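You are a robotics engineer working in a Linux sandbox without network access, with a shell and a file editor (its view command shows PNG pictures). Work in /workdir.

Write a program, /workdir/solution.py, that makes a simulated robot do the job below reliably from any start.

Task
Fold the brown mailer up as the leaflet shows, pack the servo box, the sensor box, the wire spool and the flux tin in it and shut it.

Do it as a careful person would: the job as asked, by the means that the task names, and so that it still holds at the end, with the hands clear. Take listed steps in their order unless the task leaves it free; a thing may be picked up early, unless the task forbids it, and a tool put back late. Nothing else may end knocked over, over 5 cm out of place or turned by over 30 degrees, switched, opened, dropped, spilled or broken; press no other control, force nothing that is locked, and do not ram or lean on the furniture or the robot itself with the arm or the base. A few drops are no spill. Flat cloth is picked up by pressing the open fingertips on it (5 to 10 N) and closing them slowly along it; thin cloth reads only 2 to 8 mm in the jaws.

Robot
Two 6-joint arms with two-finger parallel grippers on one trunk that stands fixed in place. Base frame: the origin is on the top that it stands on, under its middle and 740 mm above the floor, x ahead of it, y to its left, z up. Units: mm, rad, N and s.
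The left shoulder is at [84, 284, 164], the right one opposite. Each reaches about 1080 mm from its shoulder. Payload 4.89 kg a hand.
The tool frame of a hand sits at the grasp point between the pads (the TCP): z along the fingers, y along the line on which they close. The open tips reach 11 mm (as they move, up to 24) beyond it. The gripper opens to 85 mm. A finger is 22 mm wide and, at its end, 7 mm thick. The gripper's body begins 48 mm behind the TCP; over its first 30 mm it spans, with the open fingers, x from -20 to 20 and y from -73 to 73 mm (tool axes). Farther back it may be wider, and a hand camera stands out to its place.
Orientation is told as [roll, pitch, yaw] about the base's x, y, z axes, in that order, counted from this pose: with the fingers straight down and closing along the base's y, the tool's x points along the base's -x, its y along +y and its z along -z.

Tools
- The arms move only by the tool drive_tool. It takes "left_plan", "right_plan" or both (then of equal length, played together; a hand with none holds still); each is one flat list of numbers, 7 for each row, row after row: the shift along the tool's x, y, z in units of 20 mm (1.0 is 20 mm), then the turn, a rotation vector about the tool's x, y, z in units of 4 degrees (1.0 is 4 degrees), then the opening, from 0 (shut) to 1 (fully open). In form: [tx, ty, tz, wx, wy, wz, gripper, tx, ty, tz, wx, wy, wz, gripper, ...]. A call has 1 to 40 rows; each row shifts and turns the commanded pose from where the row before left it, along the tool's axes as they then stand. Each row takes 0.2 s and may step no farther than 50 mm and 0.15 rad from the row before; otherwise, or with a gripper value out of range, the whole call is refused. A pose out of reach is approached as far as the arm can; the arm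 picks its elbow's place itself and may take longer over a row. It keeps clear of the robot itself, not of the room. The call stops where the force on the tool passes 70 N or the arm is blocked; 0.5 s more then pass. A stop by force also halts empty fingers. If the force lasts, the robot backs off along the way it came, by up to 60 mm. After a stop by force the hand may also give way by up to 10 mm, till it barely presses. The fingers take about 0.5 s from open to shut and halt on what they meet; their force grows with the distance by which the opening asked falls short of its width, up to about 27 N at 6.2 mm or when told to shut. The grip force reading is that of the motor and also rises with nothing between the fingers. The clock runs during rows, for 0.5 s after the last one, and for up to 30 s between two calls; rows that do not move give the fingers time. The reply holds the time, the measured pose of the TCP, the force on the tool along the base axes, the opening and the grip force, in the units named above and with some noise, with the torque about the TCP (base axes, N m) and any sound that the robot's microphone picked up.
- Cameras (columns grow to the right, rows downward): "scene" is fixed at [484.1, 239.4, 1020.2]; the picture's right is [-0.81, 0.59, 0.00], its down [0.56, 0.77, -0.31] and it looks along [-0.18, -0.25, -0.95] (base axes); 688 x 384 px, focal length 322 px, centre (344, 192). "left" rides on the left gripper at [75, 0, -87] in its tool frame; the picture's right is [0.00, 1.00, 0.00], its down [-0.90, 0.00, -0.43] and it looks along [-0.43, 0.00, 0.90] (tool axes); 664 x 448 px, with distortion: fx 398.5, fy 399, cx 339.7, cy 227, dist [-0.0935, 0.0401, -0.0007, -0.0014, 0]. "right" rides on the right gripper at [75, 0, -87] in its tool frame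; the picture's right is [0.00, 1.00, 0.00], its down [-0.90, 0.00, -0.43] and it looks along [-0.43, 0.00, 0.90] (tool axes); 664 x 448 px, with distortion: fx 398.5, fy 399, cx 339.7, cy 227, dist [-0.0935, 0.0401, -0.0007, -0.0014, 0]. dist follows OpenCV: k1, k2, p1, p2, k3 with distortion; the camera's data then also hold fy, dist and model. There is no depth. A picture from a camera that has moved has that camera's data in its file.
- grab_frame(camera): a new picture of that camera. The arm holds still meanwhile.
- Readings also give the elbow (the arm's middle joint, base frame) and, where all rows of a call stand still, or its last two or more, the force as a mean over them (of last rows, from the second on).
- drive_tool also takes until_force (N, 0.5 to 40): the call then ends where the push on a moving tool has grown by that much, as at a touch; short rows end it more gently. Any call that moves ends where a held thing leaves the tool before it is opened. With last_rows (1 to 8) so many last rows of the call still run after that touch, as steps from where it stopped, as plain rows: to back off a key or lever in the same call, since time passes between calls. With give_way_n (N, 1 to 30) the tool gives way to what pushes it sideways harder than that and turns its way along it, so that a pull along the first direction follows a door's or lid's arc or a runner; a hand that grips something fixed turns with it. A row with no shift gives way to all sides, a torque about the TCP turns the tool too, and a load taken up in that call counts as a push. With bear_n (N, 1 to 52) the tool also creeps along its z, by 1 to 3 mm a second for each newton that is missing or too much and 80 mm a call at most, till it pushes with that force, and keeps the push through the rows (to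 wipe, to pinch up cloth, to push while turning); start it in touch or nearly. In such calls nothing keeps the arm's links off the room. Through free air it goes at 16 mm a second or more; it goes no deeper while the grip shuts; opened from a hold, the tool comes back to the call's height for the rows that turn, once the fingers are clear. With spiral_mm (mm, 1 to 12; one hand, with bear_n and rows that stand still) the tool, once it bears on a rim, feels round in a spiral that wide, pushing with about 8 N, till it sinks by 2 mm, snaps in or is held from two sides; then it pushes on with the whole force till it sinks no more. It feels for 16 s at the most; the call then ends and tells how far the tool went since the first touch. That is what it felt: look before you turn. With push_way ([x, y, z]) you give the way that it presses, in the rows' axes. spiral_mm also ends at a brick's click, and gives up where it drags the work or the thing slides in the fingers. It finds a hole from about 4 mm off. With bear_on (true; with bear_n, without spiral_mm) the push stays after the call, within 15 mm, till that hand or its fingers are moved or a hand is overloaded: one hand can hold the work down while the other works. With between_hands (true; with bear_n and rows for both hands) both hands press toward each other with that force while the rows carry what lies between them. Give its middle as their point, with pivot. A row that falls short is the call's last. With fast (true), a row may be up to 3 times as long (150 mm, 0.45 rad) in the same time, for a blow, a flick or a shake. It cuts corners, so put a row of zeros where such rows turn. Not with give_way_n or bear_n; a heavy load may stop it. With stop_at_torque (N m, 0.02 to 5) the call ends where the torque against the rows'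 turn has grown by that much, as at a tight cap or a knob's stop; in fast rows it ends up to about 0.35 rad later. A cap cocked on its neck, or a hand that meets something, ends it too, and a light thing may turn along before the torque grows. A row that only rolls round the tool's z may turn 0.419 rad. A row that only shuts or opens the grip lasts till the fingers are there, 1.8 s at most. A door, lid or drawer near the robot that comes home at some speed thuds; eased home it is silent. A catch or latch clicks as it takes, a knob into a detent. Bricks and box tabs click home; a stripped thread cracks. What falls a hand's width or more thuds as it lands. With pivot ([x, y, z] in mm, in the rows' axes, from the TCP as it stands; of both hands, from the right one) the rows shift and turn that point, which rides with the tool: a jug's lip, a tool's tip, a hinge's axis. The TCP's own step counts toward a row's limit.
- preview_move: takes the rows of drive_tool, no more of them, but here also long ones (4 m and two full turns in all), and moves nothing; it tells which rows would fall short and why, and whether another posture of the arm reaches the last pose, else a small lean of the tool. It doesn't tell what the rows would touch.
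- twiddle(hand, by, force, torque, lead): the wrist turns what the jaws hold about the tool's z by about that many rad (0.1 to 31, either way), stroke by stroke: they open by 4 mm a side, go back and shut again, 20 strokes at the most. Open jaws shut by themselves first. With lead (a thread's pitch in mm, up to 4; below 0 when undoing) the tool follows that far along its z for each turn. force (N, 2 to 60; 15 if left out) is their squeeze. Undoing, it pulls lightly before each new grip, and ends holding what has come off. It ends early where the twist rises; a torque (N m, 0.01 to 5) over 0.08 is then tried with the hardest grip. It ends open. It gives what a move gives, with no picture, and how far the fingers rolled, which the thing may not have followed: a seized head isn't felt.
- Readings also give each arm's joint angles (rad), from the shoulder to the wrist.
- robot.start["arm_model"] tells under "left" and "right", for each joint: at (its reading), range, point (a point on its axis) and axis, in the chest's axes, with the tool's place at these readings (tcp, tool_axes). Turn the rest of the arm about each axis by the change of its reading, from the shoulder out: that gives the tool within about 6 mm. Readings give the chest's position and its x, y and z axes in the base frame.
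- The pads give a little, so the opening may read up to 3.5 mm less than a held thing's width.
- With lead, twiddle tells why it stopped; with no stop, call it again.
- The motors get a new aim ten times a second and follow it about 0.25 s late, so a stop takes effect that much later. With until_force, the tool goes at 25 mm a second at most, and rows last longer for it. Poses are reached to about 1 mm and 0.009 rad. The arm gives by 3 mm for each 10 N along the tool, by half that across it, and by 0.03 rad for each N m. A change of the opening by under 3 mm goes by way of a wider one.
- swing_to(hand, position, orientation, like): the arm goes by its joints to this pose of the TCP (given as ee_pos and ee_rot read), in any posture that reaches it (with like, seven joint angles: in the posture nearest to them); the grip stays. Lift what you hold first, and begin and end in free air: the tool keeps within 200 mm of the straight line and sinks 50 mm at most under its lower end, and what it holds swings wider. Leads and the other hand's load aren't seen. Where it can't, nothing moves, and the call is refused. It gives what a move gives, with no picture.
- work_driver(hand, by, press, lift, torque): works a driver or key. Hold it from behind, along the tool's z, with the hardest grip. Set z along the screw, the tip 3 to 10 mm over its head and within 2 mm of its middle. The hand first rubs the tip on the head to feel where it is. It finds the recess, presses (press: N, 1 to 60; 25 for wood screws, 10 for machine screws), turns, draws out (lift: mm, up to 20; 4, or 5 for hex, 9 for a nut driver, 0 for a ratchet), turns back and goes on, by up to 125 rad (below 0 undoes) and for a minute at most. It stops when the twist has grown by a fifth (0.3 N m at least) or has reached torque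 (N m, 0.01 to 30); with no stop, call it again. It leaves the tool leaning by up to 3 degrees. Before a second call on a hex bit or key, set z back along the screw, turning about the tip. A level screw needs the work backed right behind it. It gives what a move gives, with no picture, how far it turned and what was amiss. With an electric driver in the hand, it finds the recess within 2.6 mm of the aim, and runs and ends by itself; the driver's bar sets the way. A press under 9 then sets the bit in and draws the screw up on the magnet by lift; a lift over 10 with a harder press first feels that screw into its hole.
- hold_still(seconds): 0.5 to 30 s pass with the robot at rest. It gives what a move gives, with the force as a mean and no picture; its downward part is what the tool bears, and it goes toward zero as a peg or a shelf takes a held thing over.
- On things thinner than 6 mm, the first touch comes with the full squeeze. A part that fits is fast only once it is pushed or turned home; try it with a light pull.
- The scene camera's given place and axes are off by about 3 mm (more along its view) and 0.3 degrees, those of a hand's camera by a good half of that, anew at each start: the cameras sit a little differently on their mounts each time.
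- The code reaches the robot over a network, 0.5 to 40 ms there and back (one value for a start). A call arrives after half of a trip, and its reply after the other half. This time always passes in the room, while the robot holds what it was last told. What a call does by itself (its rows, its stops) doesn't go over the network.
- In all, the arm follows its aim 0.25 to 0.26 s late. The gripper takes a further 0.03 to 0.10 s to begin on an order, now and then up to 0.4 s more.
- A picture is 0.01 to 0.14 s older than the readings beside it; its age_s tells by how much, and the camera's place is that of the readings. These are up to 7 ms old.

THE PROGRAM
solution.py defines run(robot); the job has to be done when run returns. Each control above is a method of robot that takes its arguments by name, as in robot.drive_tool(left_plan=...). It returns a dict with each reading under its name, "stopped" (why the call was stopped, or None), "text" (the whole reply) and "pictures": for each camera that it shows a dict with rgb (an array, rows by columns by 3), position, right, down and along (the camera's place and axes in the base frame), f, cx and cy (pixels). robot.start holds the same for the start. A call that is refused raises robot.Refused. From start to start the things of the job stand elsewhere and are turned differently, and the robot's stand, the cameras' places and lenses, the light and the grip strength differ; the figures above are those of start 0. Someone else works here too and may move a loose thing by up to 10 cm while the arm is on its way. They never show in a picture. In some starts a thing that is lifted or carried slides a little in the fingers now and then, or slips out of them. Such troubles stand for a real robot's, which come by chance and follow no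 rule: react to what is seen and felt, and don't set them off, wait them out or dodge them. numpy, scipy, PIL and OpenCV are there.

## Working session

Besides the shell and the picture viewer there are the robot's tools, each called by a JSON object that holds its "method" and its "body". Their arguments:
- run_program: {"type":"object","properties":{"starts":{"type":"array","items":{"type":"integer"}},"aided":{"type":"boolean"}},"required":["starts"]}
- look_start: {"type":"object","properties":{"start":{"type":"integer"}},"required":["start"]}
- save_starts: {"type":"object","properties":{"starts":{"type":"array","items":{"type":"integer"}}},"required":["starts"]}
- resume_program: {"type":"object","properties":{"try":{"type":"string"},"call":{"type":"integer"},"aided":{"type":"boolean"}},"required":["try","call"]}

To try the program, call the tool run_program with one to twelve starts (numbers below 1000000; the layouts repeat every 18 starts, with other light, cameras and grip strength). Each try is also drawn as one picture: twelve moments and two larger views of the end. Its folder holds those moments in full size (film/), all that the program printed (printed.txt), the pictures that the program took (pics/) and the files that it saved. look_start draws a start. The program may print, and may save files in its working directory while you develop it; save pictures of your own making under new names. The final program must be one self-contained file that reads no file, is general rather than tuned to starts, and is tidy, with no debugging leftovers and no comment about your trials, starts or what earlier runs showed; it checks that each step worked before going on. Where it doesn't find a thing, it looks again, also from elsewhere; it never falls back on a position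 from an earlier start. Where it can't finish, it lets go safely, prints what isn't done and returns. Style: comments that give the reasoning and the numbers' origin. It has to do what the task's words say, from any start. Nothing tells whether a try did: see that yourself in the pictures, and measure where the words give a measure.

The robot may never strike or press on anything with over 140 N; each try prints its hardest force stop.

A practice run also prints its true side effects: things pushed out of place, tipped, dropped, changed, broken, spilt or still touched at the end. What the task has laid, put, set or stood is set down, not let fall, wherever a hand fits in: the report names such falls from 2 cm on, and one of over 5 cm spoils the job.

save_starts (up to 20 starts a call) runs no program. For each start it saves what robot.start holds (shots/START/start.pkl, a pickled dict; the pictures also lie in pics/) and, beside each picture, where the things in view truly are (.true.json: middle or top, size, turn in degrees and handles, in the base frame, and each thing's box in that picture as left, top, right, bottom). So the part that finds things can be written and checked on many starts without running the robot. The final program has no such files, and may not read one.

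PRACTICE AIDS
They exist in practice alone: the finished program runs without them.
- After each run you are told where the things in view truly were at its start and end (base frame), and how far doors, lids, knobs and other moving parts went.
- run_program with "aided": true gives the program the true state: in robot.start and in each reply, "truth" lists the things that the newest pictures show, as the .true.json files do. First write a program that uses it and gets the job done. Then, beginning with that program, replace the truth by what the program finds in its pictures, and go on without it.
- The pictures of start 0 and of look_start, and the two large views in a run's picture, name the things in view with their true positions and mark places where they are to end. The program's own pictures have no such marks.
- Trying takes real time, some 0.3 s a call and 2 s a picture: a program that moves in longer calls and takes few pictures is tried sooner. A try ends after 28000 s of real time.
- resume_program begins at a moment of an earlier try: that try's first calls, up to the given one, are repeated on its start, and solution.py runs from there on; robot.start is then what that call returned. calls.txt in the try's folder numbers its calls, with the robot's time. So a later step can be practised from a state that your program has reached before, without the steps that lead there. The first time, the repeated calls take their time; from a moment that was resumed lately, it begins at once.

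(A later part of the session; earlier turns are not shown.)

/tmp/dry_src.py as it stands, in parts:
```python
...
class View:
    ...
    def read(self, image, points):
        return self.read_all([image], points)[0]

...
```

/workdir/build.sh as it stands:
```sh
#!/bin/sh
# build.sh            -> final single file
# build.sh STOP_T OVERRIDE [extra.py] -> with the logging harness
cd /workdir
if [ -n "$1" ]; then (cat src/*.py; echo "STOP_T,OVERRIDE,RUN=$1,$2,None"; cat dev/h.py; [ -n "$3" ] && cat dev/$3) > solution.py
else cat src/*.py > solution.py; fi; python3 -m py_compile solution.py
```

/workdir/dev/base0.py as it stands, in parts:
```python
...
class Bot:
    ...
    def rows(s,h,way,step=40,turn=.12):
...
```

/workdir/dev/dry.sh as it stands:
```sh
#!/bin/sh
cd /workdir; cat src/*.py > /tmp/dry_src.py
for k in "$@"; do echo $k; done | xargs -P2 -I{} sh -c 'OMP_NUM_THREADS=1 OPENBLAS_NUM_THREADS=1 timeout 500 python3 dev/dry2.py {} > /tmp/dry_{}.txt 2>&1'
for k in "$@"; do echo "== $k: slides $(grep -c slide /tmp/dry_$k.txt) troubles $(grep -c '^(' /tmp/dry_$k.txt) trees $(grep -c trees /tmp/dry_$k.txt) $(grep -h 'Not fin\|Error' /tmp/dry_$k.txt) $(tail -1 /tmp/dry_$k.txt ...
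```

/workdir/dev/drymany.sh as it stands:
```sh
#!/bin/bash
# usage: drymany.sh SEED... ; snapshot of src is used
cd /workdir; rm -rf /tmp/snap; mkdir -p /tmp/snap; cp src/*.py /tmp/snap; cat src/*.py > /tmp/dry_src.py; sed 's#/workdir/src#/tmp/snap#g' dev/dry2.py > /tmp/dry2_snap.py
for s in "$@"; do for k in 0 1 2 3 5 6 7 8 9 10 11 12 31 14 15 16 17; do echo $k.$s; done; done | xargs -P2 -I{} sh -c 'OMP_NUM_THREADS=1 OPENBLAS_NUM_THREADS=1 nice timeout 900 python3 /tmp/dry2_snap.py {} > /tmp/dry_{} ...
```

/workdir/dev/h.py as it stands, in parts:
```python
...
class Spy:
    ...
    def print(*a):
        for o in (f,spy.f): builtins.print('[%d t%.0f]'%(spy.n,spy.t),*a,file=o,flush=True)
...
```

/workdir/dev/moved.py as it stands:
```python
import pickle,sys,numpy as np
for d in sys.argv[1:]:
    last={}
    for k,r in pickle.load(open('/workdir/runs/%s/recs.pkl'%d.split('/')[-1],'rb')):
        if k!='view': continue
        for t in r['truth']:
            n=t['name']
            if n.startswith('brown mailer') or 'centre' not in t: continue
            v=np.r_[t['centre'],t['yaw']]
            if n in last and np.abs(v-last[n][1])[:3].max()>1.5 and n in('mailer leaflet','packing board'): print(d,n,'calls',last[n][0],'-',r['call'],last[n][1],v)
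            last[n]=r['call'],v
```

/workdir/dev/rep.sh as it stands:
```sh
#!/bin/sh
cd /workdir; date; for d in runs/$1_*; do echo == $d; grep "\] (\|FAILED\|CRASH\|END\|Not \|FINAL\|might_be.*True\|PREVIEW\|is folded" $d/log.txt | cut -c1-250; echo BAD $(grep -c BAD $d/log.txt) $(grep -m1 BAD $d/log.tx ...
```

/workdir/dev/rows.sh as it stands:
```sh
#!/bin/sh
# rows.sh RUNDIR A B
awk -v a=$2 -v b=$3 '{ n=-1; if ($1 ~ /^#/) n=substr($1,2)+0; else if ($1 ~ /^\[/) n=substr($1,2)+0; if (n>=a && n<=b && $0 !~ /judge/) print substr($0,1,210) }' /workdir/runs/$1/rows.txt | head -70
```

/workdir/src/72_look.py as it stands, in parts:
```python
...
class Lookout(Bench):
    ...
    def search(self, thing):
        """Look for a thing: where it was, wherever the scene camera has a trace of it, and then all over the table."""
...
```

```bash
cd /workdir && python3 - <<'EOF'
import glob,re,os
for d in sorted(glob.glob('/workdir/runs/05[0-6]_*')):
    if not os.path.exists(d+'/rows.txt'): continue
    L=[l for l in open(d+'/rows.txt').read().split('\n') if 'judge' not in l]
    for i,l in enumerate(L):
        if re.search(r'\] start the',l):
            out=[]
            for k in (1,2,3):
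                m=re.search(r't\d+ \[\s*(\S+)\s+(\S+)\s+(\S+?)\s*\] F \[\s*(\S+)\s+(\S+)\s+(\S+?)\s*\]',L[i+k])
                out.append(f"{m[3]}/{m[6]}" if m else '?')
            print(d[-12:],l.split('] ')[1][10:15],*out)
EOF
```

```text
/050_start56 front 28.9/-0.2 24./0. 23.2/0.5
/050_start65 tuck  29.4/-0.1 23.8/1.3 23.8/2.8
/051_start64 tuck  30.3/-0.1 23.5/3. 23.4/4.3
/051_start69 front 31./-0.2 23.9/3.7 24./4.2
/051_start69 tuck  32.6/-0.4 24./7.4 24.2/3.8
/051_start73 front 30.3/-0.4 23.5/4.3 23.4/0.9
/051_start73 tuck  28.4/-0.2 24./2.6 23.9/0.3
/051_start83 tuck  32.2/-0.2 24.1/6.3 23.9/4.1
/051_start83 front 31.1/-0.6 24.2/2. 24.1/3.2
/052_start59 front 28.7/-0.3 24./3. 24.1/0.3
/052_start59 tuck  30.5/-0.1 24.2/6.9 24.4/0.4
/052_start62 tuck  29./-0.1 23.9/1. 24.1/2.6
/052_start62 front 30.7/-0.5 23.9/4.9 23.8/4.
/052_start64 front 30.6/-0.4 23.3/8.8 23.8/1.
/052_start64 tuck  30.9/-0.1 24.2/3.7 24.2/4.2
/052_start68 front 31.3/-0.2 24./6.7 24./3.6
/052_start68 tuck  30.2/-0.4 23.8/3.1 23.9/0.
/052_start70 tuck  30.9/-0.3 24./4. 23.9/2.2
/052_start70 front 30.1/-0.6 24./4.1 23.9/5.2
/053_start54 front 29.7/0.1 22.8/0.2 23.2/-0.3
/053_start54 tuck  29.4/-0. 23.8/3.5 23.9/3.1
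/053_start74 front 29./-0. 24.1/-0.1 24.2/0.
/053_start74 tuck  30.7/-0.3 24.1/3.5 24.3/0.2
/053_start78 front 28.8/-0.4 23.8/4.4 23.8/2.5
/053_start78 tuck  29.1/-0.6 23.8/-0.2 23.8/0.
/053_start88 tuck  30.3/-0.3 24.1/4. 24.1/2.7
/053_start88 front 30.2/-0.4 23.8/7. 23.8/0.9
/054_start57 front 30.8/-0.3 23.9/4.6 23.9/0.1
/054_start57 tuck  31./-0.3 23.9/4.7 23.9/2.1
/054_start61 front 30./-0.4 24./5.9 23.9/0.1
/054_start61 tuck  31.9/-0.1 24./6.6 24.4/0.3
/054_start63 front 29./-0.1 23.9/2. 23.9/-0.
/054_start63 tuck  29./-0.3 24./2.7 23.9/2.3
/054_start66 front 30.8/0. 23.9/3.4 24./2.6
/054_start66 tuck  30.1/-0.5 23./-0.2 24./0.
/055_start63 front 29.5/-0.5 23.7/2.2 24.1/0.7
/055_start63 tuck  28.8/-0.3 24.1/-0.1 23.7/2.9
/055_start71 front 28.8/-0.5 23.2/0.2 23.5/0.
/055_start71 tuck  31.6/-0.3 23.8/6.8 24./6.3
/055_start80 tuck  29.5/-0.2 23.8/2.6 23.9/3.3
/055_start80 front 29.7/-0.5 23.9/1.3 24./0.7
/055_start82 front 29.6/-0.4 23.4/4. 23.5/4.5
/055_start82 tuck  30.9/-0.6 24.4/4.7 24.1/3.8
/055_start86 front 31.5/-0.1 23.8/3.4 24.1/3.8
/055_start86 tuck  30.4/0.2 23.6/3.8 23.5/3.4
/055_start86 front 30./-0.4 24.3/1.7 24./0.3
/055_start87 front 28.2/-0.5 23.6/2.1 23.6/0.2
/055_start87 tuck  30.4/-0.2 23.9/5.7 24.1/0.2
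056_start101 tuck  30.2/-0.3 23.8/5.9 24./0.6
056_start101 front 29.8/-0.4 23.8/3.7 23.9/0.4
056_start106 tuck  29.3/-0.2 24.1/1.4 24.3/-0.1
056_start106 front 29.1/-0.1 24./2.2 24./3.9
056_start106 front 30.2/-0.3 23.9/3.2 23.9/1.1
/056_start72 front 29.9/-0.1 24.1/3.7 24./2.2
/056_start72 tuck  29.6/-0.1 23.9/2. 24.2/-0.1
/056_start75 front 29.6/-0.5 22.6/0. 24./2.3
/056_start75 tuck  31.6/-0.3 21.5/0.1 21.4/0.3
/056_start77 front 30./-0.1 23.9/5.8 24.1/0.2
/056_start79 front 28.2/-0.3 23.8/0.8 24.1/-0.
/056_start79 tuck  31.2/-0.2 23.9/8.7 24./0.4
/056_start91 front 28.3/-0.4 24.9/0.2 25.5/-0.1
/056_start91 tuck  30.6/-0.3 23.9/4.1 23.9/3.
```

```bash
cd /workdir && PYTHONPATH=. python3 /tmp/e.py && ./build.sh 4000 0 && timeout 400 dev/dry.sh 5.1 11.1 16.1 1.1
```

```text
== 5.1: slides 5 troubles 0 trees 2  END t=925 cpu=21 pics=87
== 11.1: slides 11 troubles 1 trees 0  END t=1051 cpu=40 pics=95
== 16.1: slides 10 troubles 0 trees 0  END t=1081 cpu=41 pics=100
== 1.1: slides 10 troubles 0 trees 2  END t=1035 cpu=33 pics=90
```

```bash
cd /workdir && setsid nohup dev/drymany.sh 10 11 12 > /tmp/drymany.out 2>&1 < /dev/null & sleep 3; ps aux | grep dry2_snap | head -5
```

```text
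agent     5436  0.0  0.0   4148  2656 ?        R    15:06   0:00 grep dry2_snap
```

{"method": "run_program", "body": {"starts": [77,89,92,96,98,100], "aided": true}}

```text
start 77: the program ran to its end; ended at 1369 s after 675 calls; force stops 0; side effects: none; picture: runs/057_start77/film.png
truly, at the start (base frame, mm): brown mailer middle [302.0, -85.0, 2.0], turned 62.0 degrees; servo box middle [219.0, 314.0, 17.0], turned -6.0 degrees; brown mailer inside top [298.0, -83.0, 3.0], turned 62.0 degrees; sensor box middle [327.0, 413.0, 17.0], turned -16.0 degrees; wire spool middle [307.0, 299.0, 17.0], turned -10.0 degrees; flux tin middle [238.0, 428.0, 17.0], turned 10.0 degrees; packing board middle [273.0, 366.0, 4.0], turned -10.0 degrees; brown mailer right front ear middle [430.0, -24.0, 2.0], turned to -0.0 degrees (shut 90.0, open 0.0); brown mailer right inner wall middle [390.0, 79.0, 2.0], turned to 0.0 degrees (shut 90.0, open 0.0); brown mailer right wall top middle [375.0, 51.0, 2.0], turned to 0.0 degrees (shut 90.0, open 0.0); brown mailer right outer wall middle [360.0, 23.0, 2.0], turned to -0.0 degrees (shut 90.0, open 0.0); brown mailer front wall middle [377.0, -126.0, 2.0], turned to 0.0 degrees (shut 90.0, open 0.0); brown mailer right back ear middle [282.0, 56.0, 2.0], turned to 0.0 degrees (shut 90.0, open 0.0); brown mailer right lid wing middle [201.0, 86.0, 2.0], turned to 0.0 degrees (shut 90.0, open 0.0); brown mailer back wall middle [226.0, -45.0, 2.0], turned to -0.0 degrees (shut 90.0, open 0.0); brown mailer left front ear middle [322.0, -226.0, 2.0], turned to -0.0 degrees (shut 90.0, open 0.0)
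truly, at the end (base frame, mm): brown mailer middle [278.0, -127.0, 2.0], turned -69.0 degrees; brown mailer right wall top middle [311.0, -211.0, 60.0], turned to 90.1 degrees (shut 90.0, open 0.0); brown mailer right outer wall middle [312.0, -214.0, 31.0], turned to 89.5 degrees (shut 90.0, open 0.0); brown mailer right lid wing middle [310.0, -201.0, 36.0], turned to 94.1 degrees (shut 90.0, open 0.0); brown mailer right inner wall middle [309.0, -208.0, 31.0], turned to 89.2 degrees (shut 90.0, open 0.0); brown mailer lid middle [281.0, -126.0, 57.0], turned to 94.3 degrees (shut 90.0, open 0.0); brown mailer tuck flap middle [229.0, -146.0, 29.0], turned to 84.9 degrees (shut 90.0, open 0.0); brown mailer front wall middle [225.0, -148.0, 30.0], turned to 90.0 degrees (shut 90.0, open 0.0); brown mailer back wall middle [331.0, -106.0, 31.0], turned to 88.1 degrees (shut 90.0, open 0.0); brown mailer left wall top middle [245.0, -43.0, 59.0], turned to 93.3 degrees (shut 90.0, open 0.0); brown mailer left inner wall middle [246.0, -47.0, 31.0], turned to 86.0 degrees (shut 90.0, open 0.0); brown mailer left outer wall middle [244.0, -40.0, 31.0], turned to 89.5 degrees (shut 90.0, open 0.0)
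truly, parts that move: brown mailer right front ear turns from 90 (shut) to 0 (open) degrees: -0 at the start, -27.9 to 150.9 on the way, 89.5 at the end; brown mailer right inner wall turns from 90 (shut) to 0 (open) degrees: 0 at the start, 0 to 109.2 on the way, 89.2 at the end; brown mailer right wall top turns from 90 (shut) to 0 (open) degrees: 0 at the start, -1.6 to 98.3 on the way, 90.1 at the end; brown mailer right outer wall turns from 90 (shut) to 0 (open) degrees: -0 at the start, -5.4 to 90.4 on the way, 89.5 at the end; brown mailer front wall turns from 90 (shut) to 0 (open) degrees: 0 at the start, 0 to 146.5 on the way, 90 at the end; brown mailer right back ear turns from 90 (shut) to 0 (open) degrees: 0 at the start, -20.9 to 149.8 on the way, 89.5 at the end; brown mailer right lid wing turns from 90 (shut) to 0 (open) degrees: 0 at the start, 0 to 158.1 on the way, 94.1 at the end; brown mailer back wall turns from 90 (shut) to 0 (open) degrees: -0 at the start, -0.1 to 143.8 on the way, 88.1 at the end

start 89: the program ran to its end; ended at 1338 s after 660 calls; force stops 0; side effects: none; picture: runs/057_start89/film.png
truly, at the start (base frame, mm): brown mailer middle [253.0, -73.0, 2.0], turned 103.0 degrees; brown mailer inside top [249.0, -74.0, 3.0], turned 103.0 degrees; sensor box middle [266.0, 209.0, 17.0], turned -93.0 degrees; wire spool middle [151.0, 203.0, 17.0], turned -87.0 degrees; flux tin middle [261.0, 299.0, 17.0], turned -67.0 degrees; packing board middle [208.0, 251.0, 4.0], turned -87.0 degrees; brown mailer front wall middle [336.0, -54.0, 2.0], turned to 0.0 degrees (shut 90.0, open 0.0); brown mailer left front ear middle [361.0, -166.0, 2.0], turned to -0.0 degrees (shut 90.0, open 0.0);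 brown mailer right front ear middle [310.0, 58.0, 2.0], turned to -0.0 degrees (shut 90.0, open 0.0); brown mailer right inner wall middle [212.0, 109.0, 2.0], turned to 0.0 degrees (shut 90.0, open 0.0); brown mailer right wall top middle [219.0, 78.0, 2.0], turned to 0.0 degrees (shut 90.0, open 0.0); brown mailer left outer wall middle [280.0, -192.0, 2.0], turned to -0.0 degrees (shut 90.0, open 0.0); brown mailer right outer wall middle [226.0, 47.0, 2.0], turned to -0.0 degrees (shut 90.0, open 0.0); brown mailer left wall top middle [288.0, -224.0, 2.0], turned to 0.0 degrees (shut 90.0, open 0.0); brown mailer left inner wall middle [295.0, -255.0, 2.0], turned to 0.0 degrees (shut 90.0, open 0.0)
truly, at the end (base frame, mm): brown mailer middle [220.0, -93.0, 2.0], turned -140.0 degrees; brown mailer left wall top middle [289.0, -35.0, 59.0], turned to 92.1 degrees (shut 90.0, open 0.0); brown mailer lid middle [221.0, -95.0, 57.0], turned to 92.6 degrees (shut 90.0, open 0.0); brown mailer left lid wing middle [283.0, -43.0, 36.0], turned to 94.1 degrees (shut 90.0, open 0.0); brown mailer left inner wall middle [286.0, -38.0, 31.0], turned to 87.2 degrees (shut 90.0, open 0.0); brown mailer left outer wall middle [292.0, -33.0, 31.0], turned to 89.5 degrees (shut 90.0, open 0.0); brown mailer left back ear middle [310.0, -59.0, 29.0], turned to 89.5 degrees (shut 90.0, open 0.0); brown mailer left front ear middle [269.0, -11.0, 29.0], turned to 89.5 degrees (shut 90.0, open 0.0); brown mailer back wall middle [257.0, -137.0, 31.0], turned to 89.8 degrees (shut 90.0, open 0.0); brown mailer tuck flap middle [186.0, -53.0, 29.0], turned to 86.7 degrees (shut 90.0, open 0.0); brown mailer front wall middle [184.0, -50.0, 30.0], turned to 89.8 degrees (shut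 90.0, open 0.0); brown mailer right wall top middle [151.0, -152.0, 60.0], turned to 90.6 degrees (shut 90.0, open 0.0); brown mailer right lid wing middle [160.0, -147.0, 36.0], turned to 92.7 degrees (shut 90.0, open 0.0); brown mailer right inner wall middle [154.0, -149.0, 31.0], turned to 88.7 degrees (shut 90.0, open 0.0); brown mailer right outer wall middle [149.0, -154.0, 31.0], turned to 89.5 degrees (shut 90.0, open 0.0); mailer leaflet middle [-241.0, -152.0, 133.0], turned 104.0 degrees
truly, parts that move: brown mailer front wall turns from 90 (shut) to 0 (open) degrees: 0 at the start, 0 to 147.3 on the way, 89.8 at the end; brown mailer left front ear turns from 90 (shut) to 0 (open) degrees: -0 at the start, -29.5 to 150.6 on the way, 89.5 at the end; brown mailer right front ear turns from 90 (shut) to 0 (open) degrees: -0 at the start, -29.5 to 151.6 on the way, 89.5 at the end; brown mailer right inner wall turns from 90 (shut) to 0 (open) degrees: 0 at the start, 0 to 107.6 on the way, 88.7 at the end; brown mailer right wall top turns from 90 (shut) to 0 (open) degrees: 0 at the start, 0 to 99.2 on the way, 90.6 at the end; brown mailer left outer wall turns from 90 (shut) to 0 (open) degrees: -0 at the start, -0 to 90.4 on the way, 89.5 at the end; brown mailer right outer wall turns from 90 (shut) to 0 (open) degrees: -0 at the start, -0 to 90.3 on the way, 89.5 at the end; brown mailer left wall top turns from 90 (shut) to 0 (open) degrees: 0 at the start, 0 to 99.1 on the way, 92.1 at the end

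start 92: the program ran to its end; ended at 1126 s after 554 calls; force stops 0; side effects: none; picture: runs/057_start92/film.png
truly, at the start (base frame, mm): brown mailer middle [323.0, -148.0, 2.0], turned 96.0 degrees; servo box middle [182.0, 310.0, 17.0], turned -95.0 degrees; brown mailer inside top [319.0, -149.0, 3.0], turned 96.0 degrees; sensor box middle [282.0, 203.0, 17.0], turned -105.0 degrees; wire spool middle [168.0, 221.0, 17.0], turned -99.0 degrees; flux tin middle [296.0, 292.0, 17.0], turned -79.0 degrees; brown mailer right front ear middle [395.0, -26.0, 2.0], turned to -0.0 degrees (shut 90.0, open 0.0); brown mailer front wall middle [408.0, -140.0, 2.0], turned to -0.0 degrees (shut 90.0, open 0.0); brown mailer right outer wall middle [311.0, -26.0, 2.0], turned to -0.0 degrees (shut 90.0, open 0.0); brown mailer right wall top middle [308.0, 6.0, 2.0], turned to 0.0 degrees (shut 90.0, open 0.0); packing board middle [234.0, 256.0, 4.0], turned -99.0 degrees; brown mailer right inner wall middle [305.0, 38.0, 2.0], turned to 0.0 degrees (shut 90.0, open 0.0); brown mailer left front ear middle [418.0, -254.0, 2.0], turned to -0.0 degrees (shut 90.0, open 0.0); brown mailer right back ear middle [228.0, -42.0, 2.0], turned to 0.0 degrees (shut 90.0, open 0.0); brown mailer back wall middle [238.0, -157.0, 2.0], turned to -0.0 degrees (shut 90.0, open 0.0); brown mailer left outer wall middle [335.0, -270.0, 2.0], turned to -0.0 degrees (shut 90.0, open 0.0)
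truly, at the end (base frame, mm): brown mailer middle [173.0, -79.0, 2.0], turned 159.0 degrees; brown mailer left wall top middle [257.0, -112.0, 59.0], turned to 91.7 degrees (shut 90.0, open 0.0); brown mailer right wall top middle [89.0, -46.0, 59.0], turned to 92.8 degrees (shut 90.0, open 0.0); brown mailer lid middle [172.0, -81.0, 57.0], turned to 93.8 degrees (shut 90.0, open 0.0); brown mailer left lid wing middle [247.0, -111.0, 36.0], turned to 93.1 degrees (shut 90.0, open 0.0); brown mailer left outer wall middle [260.0, -113.0, 31.0], turned to 89.5 degrees (shut 90.0, open 0.0); brown mailer left back ear middle [245.0, -142.0, 30.0], turned to 89.5 degrees (shut 90.0, open 0.0); brown mailer left inner wall middle [254.0, -110.0, 31.0], turned to 87.6 degrees (shut 90.0, open 0.0); brown mailer right lid wing middle [97.0, -52.0, 36.0], turned to 93.7 degrees (shut 90.0, open 0.0); brown mailer right back ear middle [78.0, -76.0, 30.0], turned to 89.5 degrees (shut 90.0, open 0.0); brown mailer back wall middle [152.0, -132.0, 31.0], turned to 88.5 degrees (shut 90.0, open 0.0); brown mailer right inner wall middle [93.0, -47.0, 31.0], turned to 86.5 degrees (shut 90.0, open 0.0); brown mailer right outer wall middle [86.0, -44.0, 31.0], turned to 89.5 degrees (shut 90.0, open 0.0); brown mailer tuck flap middle [192.0, -30.0, 29.0], turned to 85.4 degrees (shut 90.0, open 0.0); brown mailer front wall middle [194.0, -26.0, 30.0], turned to 89.2 degrees (shut 90.0, open 0.0); mailer leaflet middle [-176.0, -100.0, 133.0], turned 89.0 degrees
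truly, parts that move: brown mailer right front ear turns from 90 (shut) to 0 (open) degrees: -0 at the start, -27.5 to 151.5 on the way, 89.5 at the end; brown mailer front wall turns from 90 (shut) to 0 (open) degrees: -0 at the start, -0 to 146.2 on the way, 89.2 at the end; brown mailer right outer wall turns from 90 (shut) to 0 (open) degrees: -0 at the start, -0 to 90.3 on the way, 89.5 at the end; brown mailer right wall top turns from 90 (shut) to 0 (open) degrees: 0 at the start, 0 to 98.9 on the way, 92.8 at the end; brown mailer right inner wall turns from 90 (shut) to 0 (open) degrees: 0 at the start, 0 to 108.5 on the way, 86.5 at the end; brown mailer left front ear turns from 90 (shut) to 0 (open) degrees: -0 at the start, -27.5 to 149.2 on the way, 89.5 at the end; brown mailer right back ear turns from 90 (shut) to 0 (open) degrees: 0 at the start, -6.2 to 152.9 on the way, 89.5 at the end; brown mailer back wall turns from 90 (shut) to 0 (open) degrees: -0 at the start, -0 to 137.8 on the way, 88.5 at the end

start 96: the program ran to its end; ended at 1218 s after 582 calls; force stops 0; side effects: none; picture: runs/057_start96/film.png
truly, at the start (base frame, mm): brown mailer middle [213.0, -89.0, 2.0], turned 70.0 degrees; servo box middle [183.0, 296.0, 17.0], turned -7.0 degrees; brown mailer inside top [209.0, -88.0, 3.0], turned 70.0 degrees; sensor box middle [293.0, 392.0, 17.0], turned -17.0 degrees; wire spool middle [271.0, 279.0, 17.0], turned -11.0 degrees; flux tin middle [205.0, 409.0, 17.0], turned 9.0 degrees; packing board middle [238.0, 346.0, 4.0], turned -11.0 degrees; brown mailer right front ear middle [332.0, -11.0, 2.0], turned to -0.0 degrees (shut 90.0, open 0.0); brown mailer right inner wall middle [278.0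, 85.0, 2.0], turned to 0.0 degrees (shut 90.0, open 0.0); brown mailer right wall top middle [267.0, 56.0, 2.0], turned to 0.0 degrees (shut 90.0, open 0.0); brown mailer right outer wall middle [256.0, 25.0, 2.0], turned to -0.0 degrees (shut 90.0, open 0.0); brown mailer front wall middle [293.0, -119.0, 2.0], turned to 0.0 degrees (shut 90.0, open 0.0); brown mailer right back ear middle [174.0, 47.0, 2.0], turned to 0.0 degrees (shut 90.0, open 0.0); brown mailer left front ear middle [252.0, -226.0, 2.0], turned to -0.0 degrees (shut 90.0, open 0.0); brown mailer back wall middle [133.0, -60.0, 2.0], turned to -0.0 degrees (shut 90.0, open 0.0); brown mailer right lid wing middle [89.0, 67.0, 2.0], turned to 0.0 degrees (shut 90.0, open 0.0)
truly, at the end (base frame, mm): brown mailer middle [215.0, -32.0, 2.0], turned -158.0 degrees; brown mailer left wall top middle [299.0, 1.0, 60.0], turned to 86.8 degrees (shut 90.0, open 0.0); brown mailer left back ear middle [311.0, -30.0, 30.0], turned to 89.5 degrees (shut 90.0, open 0.0); brown mailer left lid wing middle [292.0, -7.0, 36.0], turned to 92.9 degrees (shut 90.0, open 0.0); brown mailer left outer wall middle [302.0, 2.0, 31.0], turned to 89.5 degrees (shut 90.0, open 0.0); brown mailer left inner wall middle [295.0, 0.0, 31.0], turned to 92.5 degrees (shut 90.0, open 0.0); brown mailer lid middle [217.0, -37.0, 57.0], turned to 95.4 degrees (shut 90.0, open 0.0); brown mailer back wall middle [237.0, -86.0, 31.0], turned to 87.0 degrees (shut 90.0, open 0.0); brown mailer tuck flap middle [196.0, 16.0, 29.0], turned to 83.7 degrees (shut 90.0, open 0.0); brown mailer front wall middle [194.0, 20.0, 30.0], turned to 89.6 degrees (shut 90.0, open 0.0); brown mailer right wall top middle [131.0, -66.0, 59.0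], turned to 93.5 degrees (shut 90.0, open 0.0); brown mailer right lid wing middle [142.0, -67.0, 36.0], turned to 92.5 degrees (shut 90.0, open 0.0); brown mailer right inner wall middle [135.0, -65.0, 31.0], turned to 85.8 degrees (shut 90.0, open 0.0); brown mailer right back ear middle [144.0, -97.0, 30.0], turned to 89.5 degrees (shut 90.0, open 0.0); brown mailer right outer wall middle [128.0, -67.0, 31.0], turned to 89.5 degrees (shut 90.0, open 0.0)
truly, parts that move: brown mailer right front ear turns from 90 (shut) to 0 (open) degrees: -0 at the start, -26.1 to 151.4 on the way, 89.5 at the end; brown mailer right inner wall turns from 90 (shut) to 0 (open) degrees: 0 at the start, 0 to 108.9 on the way, 85.8 at the end; brown mailer right wall top turns from 90 (shut) to 0 (open) degrees: 0 at the start, 0 to 99.1 on the way, 93.5 at the end; brown mailer right outer wall turns from 90 (shut) to 0 (open) degrees: -0 at the start, -0 to 90.3 on the way, 89.5 at the end; brown mailer front wall turns from 90 (shut) to 0 (open) degrees: 0 at the start, 0 to 145.7 on the way, 89.6 at the end; brown mailer right back ear turns from 90 (shut) to 0 (open) degrees: 0 at the start, -6.3 to 148.9 on the way, 89.5 at the end; brown mailer left front ear turns from 90 (shut) to 0 (open) degrees: -0 at the start, -26.1 to 150.1 on the way, 89.5 at the end; brown mailer back wall turns from 90 (shut) to 0 (open) degrees: -0 at the start, -0 to 137.9 on the way, 87 at the end

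start 98: the program ran to its end; ended at 1428 s after 672 calls; force stops 0; side effects: none; picture: runs/057_start98/film.png
truly, at the start (base frame, mm): brown mailer middle [13.0, -237.0, 2.0], turned 5.0 degrees; servo box middle [397.0, -625.0, 17.0], turned 28.0 degrees; brown mailer inside top [13.0, -233.0, 3.0], turned 5.0 degrees; sensor box middle [433.0, -483.0, 17.0], turned 18.0 degrees; wire spool middle [479.0, -589.0, 17.0], turned 24.0 degrees; flux tin middle [351.0, -520.0, 17.0], turned 44.0 degrees; mailer leaflet middle [367.0, 27.0, 133.0], turned -37.0 degrees; packing board middle [414.0, -552.0, 4.0], turned 24.0 degrees; brown mailer right front ear middle [134.0, -311.0, 2.0], turned to -0.0 degrees (shut 90.0, open 0.0); brown mailer right inner wall middle [199.0, -222.0, 2.0], turned to 0.0 degrees (shut 90.0, open 0.0)
truly, at the end (base frame, mm): brown mailer middle [512.0, -346.0, 2.0], turned 152.0 degrees; brown mailer lid middle [509.0, -350.0, 57.0], turned to 95.3 degrees (shut 90.0, open 0.0); brown mailer right wall top middle [432.0, -303.0, 60.0], turned to 90.2 degrees (shut 90.0, open 0.0); brown mailer left wall top middle [591.0, -389.0, 59.0], turned to 92.4 degrees (shut 90.0, open 0.0); brown mailer tuck flap middle [536.0, -301.0, 29.0], turned to 83.8 degrees (shut 90.0, open 0.0); brown mailer front wall middle [538.0, -296.0, 30.0], turned to 90.2 degrees (shut 90.0, open 0.0); brown mailer right lid wing middle [439.0, -312.0, 36.0], turned to 95.0 degrees (shut 90.0, open 0.0); brown mailer back wall middle [484.0, -397.0, 31.0], turned to 87.1 degrees (shut 90.0, open 0.0); brown mailer left lid wing middle [580.0, -388.0, 36.0], turned to 94.8 degrees (shut 90.0, open 0.0); brown mailer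 right inner wall middle [436.0, -305.0, 31.0], turned to 89.1 degrees (shut 90.0, open 0.0); brown mailer right outer wall middle [429.0, -302.0, 31.0], turned to 89.5 degrees (shut 90.0, open 0.0); brown mailer left inner wall middle [588.0, -387.0, 31.0], turned to 86.8 degrees (shut 90.0, open 0.0); brown mailer left outer wall middle [594.0, -391.0, 31.0], turned to 89.5 degrees (shut 90.0, open 0.0); brown mailer right back ear middle [417.0, -332.0, 30.0], turned to 89.5 degrees (shut 90.0, open 0.0); brown mailer left back ear middle [575.0, -418.0, 30.0], turned to 89.5 degrees (shut 90.0, open 0.0); mailer leaflet middle [372.0, 28.0, 133.0], turned -36.0 degrees
truly, parts that move: brown mailer right front ear turns from 90 (shut) to 0 (open) degrees: -0 at the start, -36.7 to 147.4 on the way, 89.5 at the end; brown mailer right inner wall turns from 90 (shut) to 0 (open) degrees: 0 at the start, 0 to 109 on the way, 89.1 at the end; brown mailer back wall turns from 90 (shut) to 0 (open) degrees: -0 at the start, -0.1 to 137.6 on the way, 87.1 at the end; brown mailer lid turns from 90 (shut) to 0 (open) degrees: -0 at the start, -45 to 95.3 on the way, 95.3 at the end; brown mailer right back ear turns from 90 (shut) to 0 (open) degrees: 0 at the start, -5.8 to 150.8 on the way, 89.5 at the end; brown mailer right lid wing turns from 90 (shut) to 0 (open) degrees: 0 at the start, 0 to 159.5 on the way, 95 at the end; brown mailer right outer wall turns from 90 (shut) to 0 (open) degrees: -0 at the start, -0 to 90.5 on the way, 89.5 at the end; brown mailer right wall top turns from 90 (shut) to 0 (open) degrees: 0 at the start, 0 to 98.9 on the way, 90.2 at the end

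start 100: the program ran to its end; ended at 1332 s after 632 calls; force stops 0; side effects: none; picture: runs/057_start100/film.png
truly, at the start (base frame, mm): brown mailer middle [21.0, -196.0, 2.0], turned -24.0 degrees; servo box middle [506.0, -485.0, 17.0], turned 91.0 degrees; brown mailer inside top [22.0, -192.0, 3.0], turned -24.0 degrees; sensor box middle [397.0, -389.0, 17.0], turned 81.0 degrees; wire spool middle [512.0, -395.0, 17.0], turned 87.0 degrees; flux tin middle [391.0, -479.0, 17.0], turned 107.0 degrees; packing board middle [449.0, -437.0, 4.0], turned 87.0 degrees; mailer leaflet middle [341.0, 66.0, 133.0], turned -41.0 degrees; brown mailer right lid wing middle [184.0, -81.0, 2.0], turned to 0.0 degrees (shut 90.0, open 0.0)
truly, at the end (base frame, mm): brown mailer middle [206.0, -141.0, 2.0], turned -2.0 degrees; brown mailer right wall top middle [296.0, -145.0, 59.0], turned to 93.4 degrees (shut 90.0, open 0.0); brown mailer lid middle [206.0, -139.0, 57.0], turned to 93.1 degrees (shut 90.0, open 0.0); brown mailer right lid wing middle [285.0, -142.0, 36.0], turned to 96.0 degrees (shut 90.0, open 0.0); brown mailer right outer wall middle [299.0, -145.0, 31.0], turned to 89.5 degrees (shut 90.0, open 0.0); brown mailer right inner wall middle [292.0, -145.0, 31.0], turned to 85.9 degrees (shut 90.0, open 0.0); brown mailer right back ear middle [297.0, -113.0, 30.0], turned to 89.5 degrees (shut 90.0, open 0.0); brown mailer back wall middle [208.0, -84.0, 31.0], turned to 89.3 degrees (shut 90.0, open 0.0); brown mailer tuck flap middle [203.0, -194.0, 29.0], turned to 86.2 degrees (shut 90.0, open 0.0); brown mailer front wall middle [203.0, -198.0, 30.0], turned to 89.7 degrees (shut 90.0, open 0.0); brown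 mailer left wall top middle [115.0, -137.0, 60.0], turned to 90.6 degrees (shut 90.0, open 0.0); mailer leaflet middle [341.0, 66.0, 133.0], turned -41.0 degrees; brown mailer left lid wing middle [125.0, -135.0, 36.0], turned to 93.6 degrees (shut 90.0, open 0.0); brown mailer left outer wall middle [112.0, -137.0, 31.0], turned to 89.5 degrees (shut 90.0, open 0.0); brown mailer left inner wall middle [119.0, -137.0, 31.0], turned to 88.7 degrees (shut 90.0, open 0.0); packing board middle [449.0, -437.0, 4.0], turned 87.0 degrees
truly, parts that move: brown mailer right lid wing turns from 90 (shut) to 0 (open) degrees: 0 at the start, 0 to 161.4 on the way, 96 at the end; brown mailer right wall top turns from 90 (shut) to 0 (open) degrees: 0 at the start, 0 to 99 on the way, 93.4 at the end; brown mailer right inner wall turns from 90 (shut) to 0 (open) degrees: 0 at the start, 0 to 99.3 on the way, 85.9 at the end; brown mailer right outer wall turns from 90 (shut) to 0 (open) degrees: -0 at the start, -0 to 90.2 on the way, 89.5 at the end; brown mailer right back ear turns from 90 (shut) to 0 (open) degrees: 0 at the start, -6.8 to 149.6 on the way, 89.5 at the end; brown mailer right front ear turns from 90 (shut) to 0 (open) degrees: -0 at the start, -27.6 to 150.2 on the way, 89.5 at the end; brown mailer back wall turns from 90 (shut) to 0 (open) degrees: -0 at the start, -0 to 138.1 on the way, 89.3 at the end; brown mailer front wall turns from 90 (shut) to 0 (open) degrees: 0 at the start, 0 to 146.2 on the way, 89.7 at the end
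```

```bash
cd /workdir && dev/rep.sh 057; cat /tmp/drymany.out; ls /tmp/dry_*.10.txt 2>/dev/null | wc -l; ps aux | grep dry2_snap | head -3; ls -la dev/drymany.sh; which setsid nohup
```

```text
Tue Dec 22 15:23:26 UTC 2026
== runs/057_start100
[26 t69] (the mailer does not look as it did)
[65 t147] (the mailer does not look as it did)
[131 t278] (the mailer does not look as it did)
[170 t365] (the mailer does not look as it did)
[206 t455] (the right arm fell short)
[240 t524] (the right arm fell short)
[390 t863] (the mailer does not look as it did)
[632 t1331] FINAL front=89 back=89 lid=93 tuck=86 fe+=89 be+=89 w+=96 o+=89 t+=93 i+=85 fe-=89 be-=89 w-=93 o-=89 t-=90 i-=88
[632 t1331] The mailer is folded, packed and shut.
[632 t1331] END cpu 44 real 871 5481 2
BAD 5 [60 t141] look err [-1.2 -0.4 0.4] front=38(-1) fe+=12(-12) BAD
== runs/057_start77
[129 t270] (the mailer does not look as it did)
[240 t543] (the mailer does not look as it did)
[280 t619] (the mailer does not look as it did)
[449 t933]   brought out [325.8 414.2 -16.8] [313.4 390.4  -9. ] ('right', (-90, 15, 50), 70)
[468 t970] (the sensor box is not in the fingers)
[491 t1014]   brought out [330.3 415.6  -9. ] [289.2 374.3  95.7] ('right', (-90, 15, 50), 70)
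[675 t1369] FINAL front=90 back=88 lid=94 tuck=84 fe+=89 be+=89 w+=94 o+=89 t+=90 i+=89 fe-=89 be-=89 w-=91 o-=89 t-=93 i-=86
[675 t1369] The mailer is folded, packed and shut.
[675 t1369] END cpu 43 real 908 5471 2
BAD 5 [280 t619] glance m0.54 s0.00 moved [0. 0. 0.] err [ 0.2 0.3 -0.5] i+=10(-11) BAD
      2 raise the right side
== runs/057_start89
[108 t222] (the mailer does not look as it did)
[382 t807] (the right arm fell short)
[383 t808] (the right arm fell short)
[421 t896] (the servo box does not show where it was)
[442 t936]   brought out [141.2 291.2  98.1] [270.2 -88.8  82.2] ('right', (90, -45, 52), 61)
[476 t990]   brought out [264.6 208.8  87.9] [283.  226.2 108. ] ('right', (0, 15, np.float64(34.0)), np.float64(54.0))
[660 t1338] FINAL front=89 back=89 lid=92 tuck=86 fe+=89 be+=89 w+=92 o+=89 t+=90 i+=88 fe-=89 be-=89 w-=94 o-=89 t-=92 i-=87
[660 t1338] The mailer is folded, packed and shut.
[660 t1338] END cpu 53 real 838 5491 2
BAD 0
== runs/057_start92
[110 t219] (the mailer does not look as it did)
[349 t744]   brought out [181.3 310.2  85.5] [210.6 315.3  74.1] ('right', (-90, 15, 52), 72)
[506 t1039] (the left arm fell short)
[554 t1126] FINAL front=89 back=88 lid=93 tuck=85 fe+=89 be+=89 w+=93 o+=89 t+=92 i+=86 fe-=89 be-=89 w-=93 o-=89 t-=91 i-=87
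[554 t1126] The mailer is folded, packed and shut.
[554 t1126] END cpu 32 real 748 5463 2
BAD 0
      2 tuck the lid in
== runs/057_start96
[51 t104] (the mailer does not look as it did)
[92 t205] (the mailer does not look as it did)
[137 t280] (the mailer does not look as it did)
[448 t948]   brought out [204.4 409.8   0. ] [250.9 342.6   7.7] ('right', (300, 30, 39), 59)
[582 t1218] FINAL front=89 back=87 lid=95 tuck=83 fe+=89 be+=89 w+=92 o+=89 t+=93 i+=85 fe-=89 be-=89 w-=92 o-=89 t-=86 i-=92
[582 t1218] The mailer is folded, packed and shut.
[582 t1218] END cpu 42 real 782 5500 2
BAD 1 [317 t705] glance m1.00 s0.01 moved [ 1.9 2.6 -0.3] err [-2.3 -4.2 0.2] BAD
== runs/057_start98
[81 t174] (the mailer does not look as it did)
[160 t343] (the mailer does not look as it did)
[187 t399] (the mailer does not look as it did)
[219 t476] (the right arm fell short)
[246 t532] (the mailer does not look as it did)
[269 t589] (the mailer does not look as it did)
[500 t1066]   brought out [ 480.5 -586.3    0. ] [ 390.7 -619.6  -38.1] ('right', (100, 15, 38), 58)
[672 t1428] FINAL front=90 back=87 lid=95 tuck=83 fe+=89 be+=89 w+=95 o+=89 t+=90 i+=89 fe-=89 be-=89 w-=94 o-=89 t-=92 i-=86
[672 t1428] The mailer is folded, packed and shut.
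[672 t1428] END cpu 60 real 956 5467 2
BAD 0
runs/057_start98 mailer leaflet calls 563 - 669 [367.  27. 133. -37.] [372.  28. 133. -36.]
bash: line 105: setsid: command not found
0
agent     5654  0.0  0.0   4320  2672 ?        S    15:23   0:00 grep dry2_snap
-rwxr-xr-x 1 agent agent 468 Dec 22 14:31 dev/drymany.sh
/bin/nohupwhich: no setsid in (/usr/local/sbin:/usr/local/bin:/usr/sbin:/usr/bin:/sbin:/bin)
```

```bash
cd /workdir && python3 -c "import subprocess; subprocess.Popen(['dev/drymany.sh','10','11','12'], start_new_session=True, stdout=subprocess.DEVNULL, stderr=subprocess.DEVNULL, stdin=subprocess.DEVNULL)"; dev/rows.sh 057_start100 202 207; dev/rows.sh 057_start100 237 241; dev/rows.sh 057_start89 379 384; dev/rows.sh 057_start92 500 508; dev/rows.sh 057_start98 216 220
```

```text
 #202 r t447 [-70.2 -79.4  51.4] F [-0.5 -1.6 -0.3] w2.7  H [-0.3  0.1  0. ] [-42.  -22.6] -53   
 #203 r t448 [ 38.6 -55.3  51.4] F [ 0.2 -0.   0.1] w25.7 front=86 H [-0.2  0.4  0.7] [-23.5 -42.9] 52   
 #204 r t450 [ 38.1 -55.9  66.2] F [-0.3 -0.   0.1] w25.7  H [-0.7  1.2 -0.1] [-23.5 -42.9] 52   
 #205 r t451 [ 36.1 -56.4 150.7] F [-0.4 -0.6 -1. ] w25.7  H [-0.6 -1.1 -0.1] [-23.5 -42.9] 52   
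 #206 r t455 [ -47.  -166.9  134.4] F [-0.2 -0.4 -0. ] w25.7  H [ 0.   0.6 -0.2] [-23.5 -42.9] 52   
[206 t455] (the right arm fell short)
 #207 l t458 [112.9  -0.2 300. ] F [-0.5  0.4  0. ] w0.3  H [0.9 0.1 0.2] [-23.5 -42.9] 52   
 #237 l t518 [120.7  46.6 324.1] F [0.3 0.4 0.6] w0.1  H [-0.3  1.  -0.5] [ 0.7 -1.1] 1   
[238 t518]     look err [ 0.4  1.8 -0.3] back=70(+2) be+=89(+0) 
[238 t518]   slide right clamp [ -34.1 -205.4  -16.3] [189.9 -93.4 328.7] 11
 #239 l t522 [372.8 158.  348.1] F [-0.4  0.1  0. ] w0.1  H [ 0.8 -0.9 -0.6] [-0.4 -1.8] 0   
 #240 r t524 [ -1.3 -89.   51.7] F [-0.6  0.6 -0.2] w2.7 front=89 H [-0.1  1.6 -0.7] [ 20. -25.] 15 1  
[240 t524] (the right arm fell short)
 #241 r t525 [-35.7 -57.6  51.7] F [ 0.   0.1 -0.2] w26.0 front=86 H [-0.4 -0.3  0.1] [ 1.5 -1.2] 0   
 #379 r t803 [-207.1  350.3   46.9] F [-0.1 -0.3  0.9] w51.0  H [0.1 0.6 0.5] [-0.4 -1.2] 0   
 #380 r t804 [-182.3  364.9   99.4] F [-0.3  0.2  0.4] w51.0  H [0.7 0.4 0.2] [-0.4 -1.2] 0   
 #381 r t806 [-246.1  250.8  103.8] F [ 0.2 -0.6 -0. ] w51.0  H [ 0.1  0.1 -0.7] [-0.4 -1.2] 0   
 #382 r t807 [-268.9  242.7   75.3] F [ 0.4 -0.1 -0.3] w51.0  H [ 0.1 -0.3 -0.3] [-0.4 -1.2] 0   
[382 t807] (the right arm fell short)
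 #383 r t808 [-269.2  242.4   75.4] F [ 0.1 -0.3  0.1] w51.0  H [ 0.8  0.3 -0.3] [-0.4 -1.2] 0   
[383 t808] (the right arm fell short)
 #384 r t815 [ 225.5 -398.1  431.2] F [-0.3 -0.  -1.2] w51.0  H [0.3 0.3 0.1] [-0.4 -1.2] 0   
 #500 r t1023 [-107.9   -1.2   69.7] F [-1.4  1.5 28.9] w66.7  H [0.1 0.3 0.1] [1.9 1.4] 0   
 #501 r t1024 [-107.    -1.1   69.4] F [-2.4  1.7 34. ] w68.0  H [ 0.3 -0.2 -0.6] [1.9 1.4] 0   
 #502 l t1028 [ -0.2 118.1 292.4] F [0.2 0.1 0.2] w46.0  H [-2.4  2.8 34.3] [1.9 1.4] 0   
[503 t1028]     glance m0.97 s0.00 moved [-1.6  1.   0.1] err [-0.  -1.7 -0.1]  
[504 t1028]   prepared left [  0.  111.8 213.9] [   0.    0. -100.] hold (array([-106.8,    0. ,   73.5]), array([ 50. ,  -0. , -86.6])) cpu 30 real 687 mem 245
[504 t1028] tuck the lid in
 #505 l t1031 [ -1.3 118.3 232.3] F [ 0.1 -0.2 -0.6] w46.0  H [-1.7  1.7 33.6] [0.  1.7] 0   
 #506 l t1039 [-12.7 -24.  124.7] F [ 1.1 -0.4  1.9] w46.0 lid=3 tuck=114 H [-6.   2.5 29.4] [0.  1.7] 0   
[506 t1039] (the left arm fell short)
 #507 r t1040 [-106.4   -0.2   72.4] F [-0.2  0.1  0.5] w63.5 tuck=113 H [0.1 0.7 1. ] [4.1 2.2] 0  stopped in row 5 (right hand): the held thing left the tool; the commanded pose is now the measured one 
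 #508 r t1041 [-106.6   -0.2   81.6] F [ 0.5 -0.4  0.1] w63.5  H [-0.4 -0.9  1.2] [4.1 2.2] 0   
 #216 r t470 [-26.7 -56.6  67.9] F [-0.7 -0.7  0.4] w26.0  H [-0.6 -0.1 -0.6] [-0.4  1.4] 0   
 #217 r t472 [-26.5 -56.5  53. ] F [ 0.  -0.3 -0. ] w26.0  H [-0.1 -0.7 -0.6] [-0.4  1.4] 0   
 #218 r t473 [-26.5 -56.5  53. ] F [-0.3  0.  -0.1] w2.9 front=90 H [-0.3 -0.5 -0.1] [ 0.2 -0.5] 0   
 #219 r t476 [-107.   -33.5   52.8] F [-0.  -0.2  0.2] w2.9 back=74 H [0.3 0.  0.1] [-49.9  -8.5] -42   
[219 t476] (the right arm fell short)
 #220 r t477 [-28.  -56.4  52.8] F [ 0.1 -0.1 -0.1] w26.2 front=88 H [-0.6  0.9 -0.2] [-2.2  0.3] 0   
```

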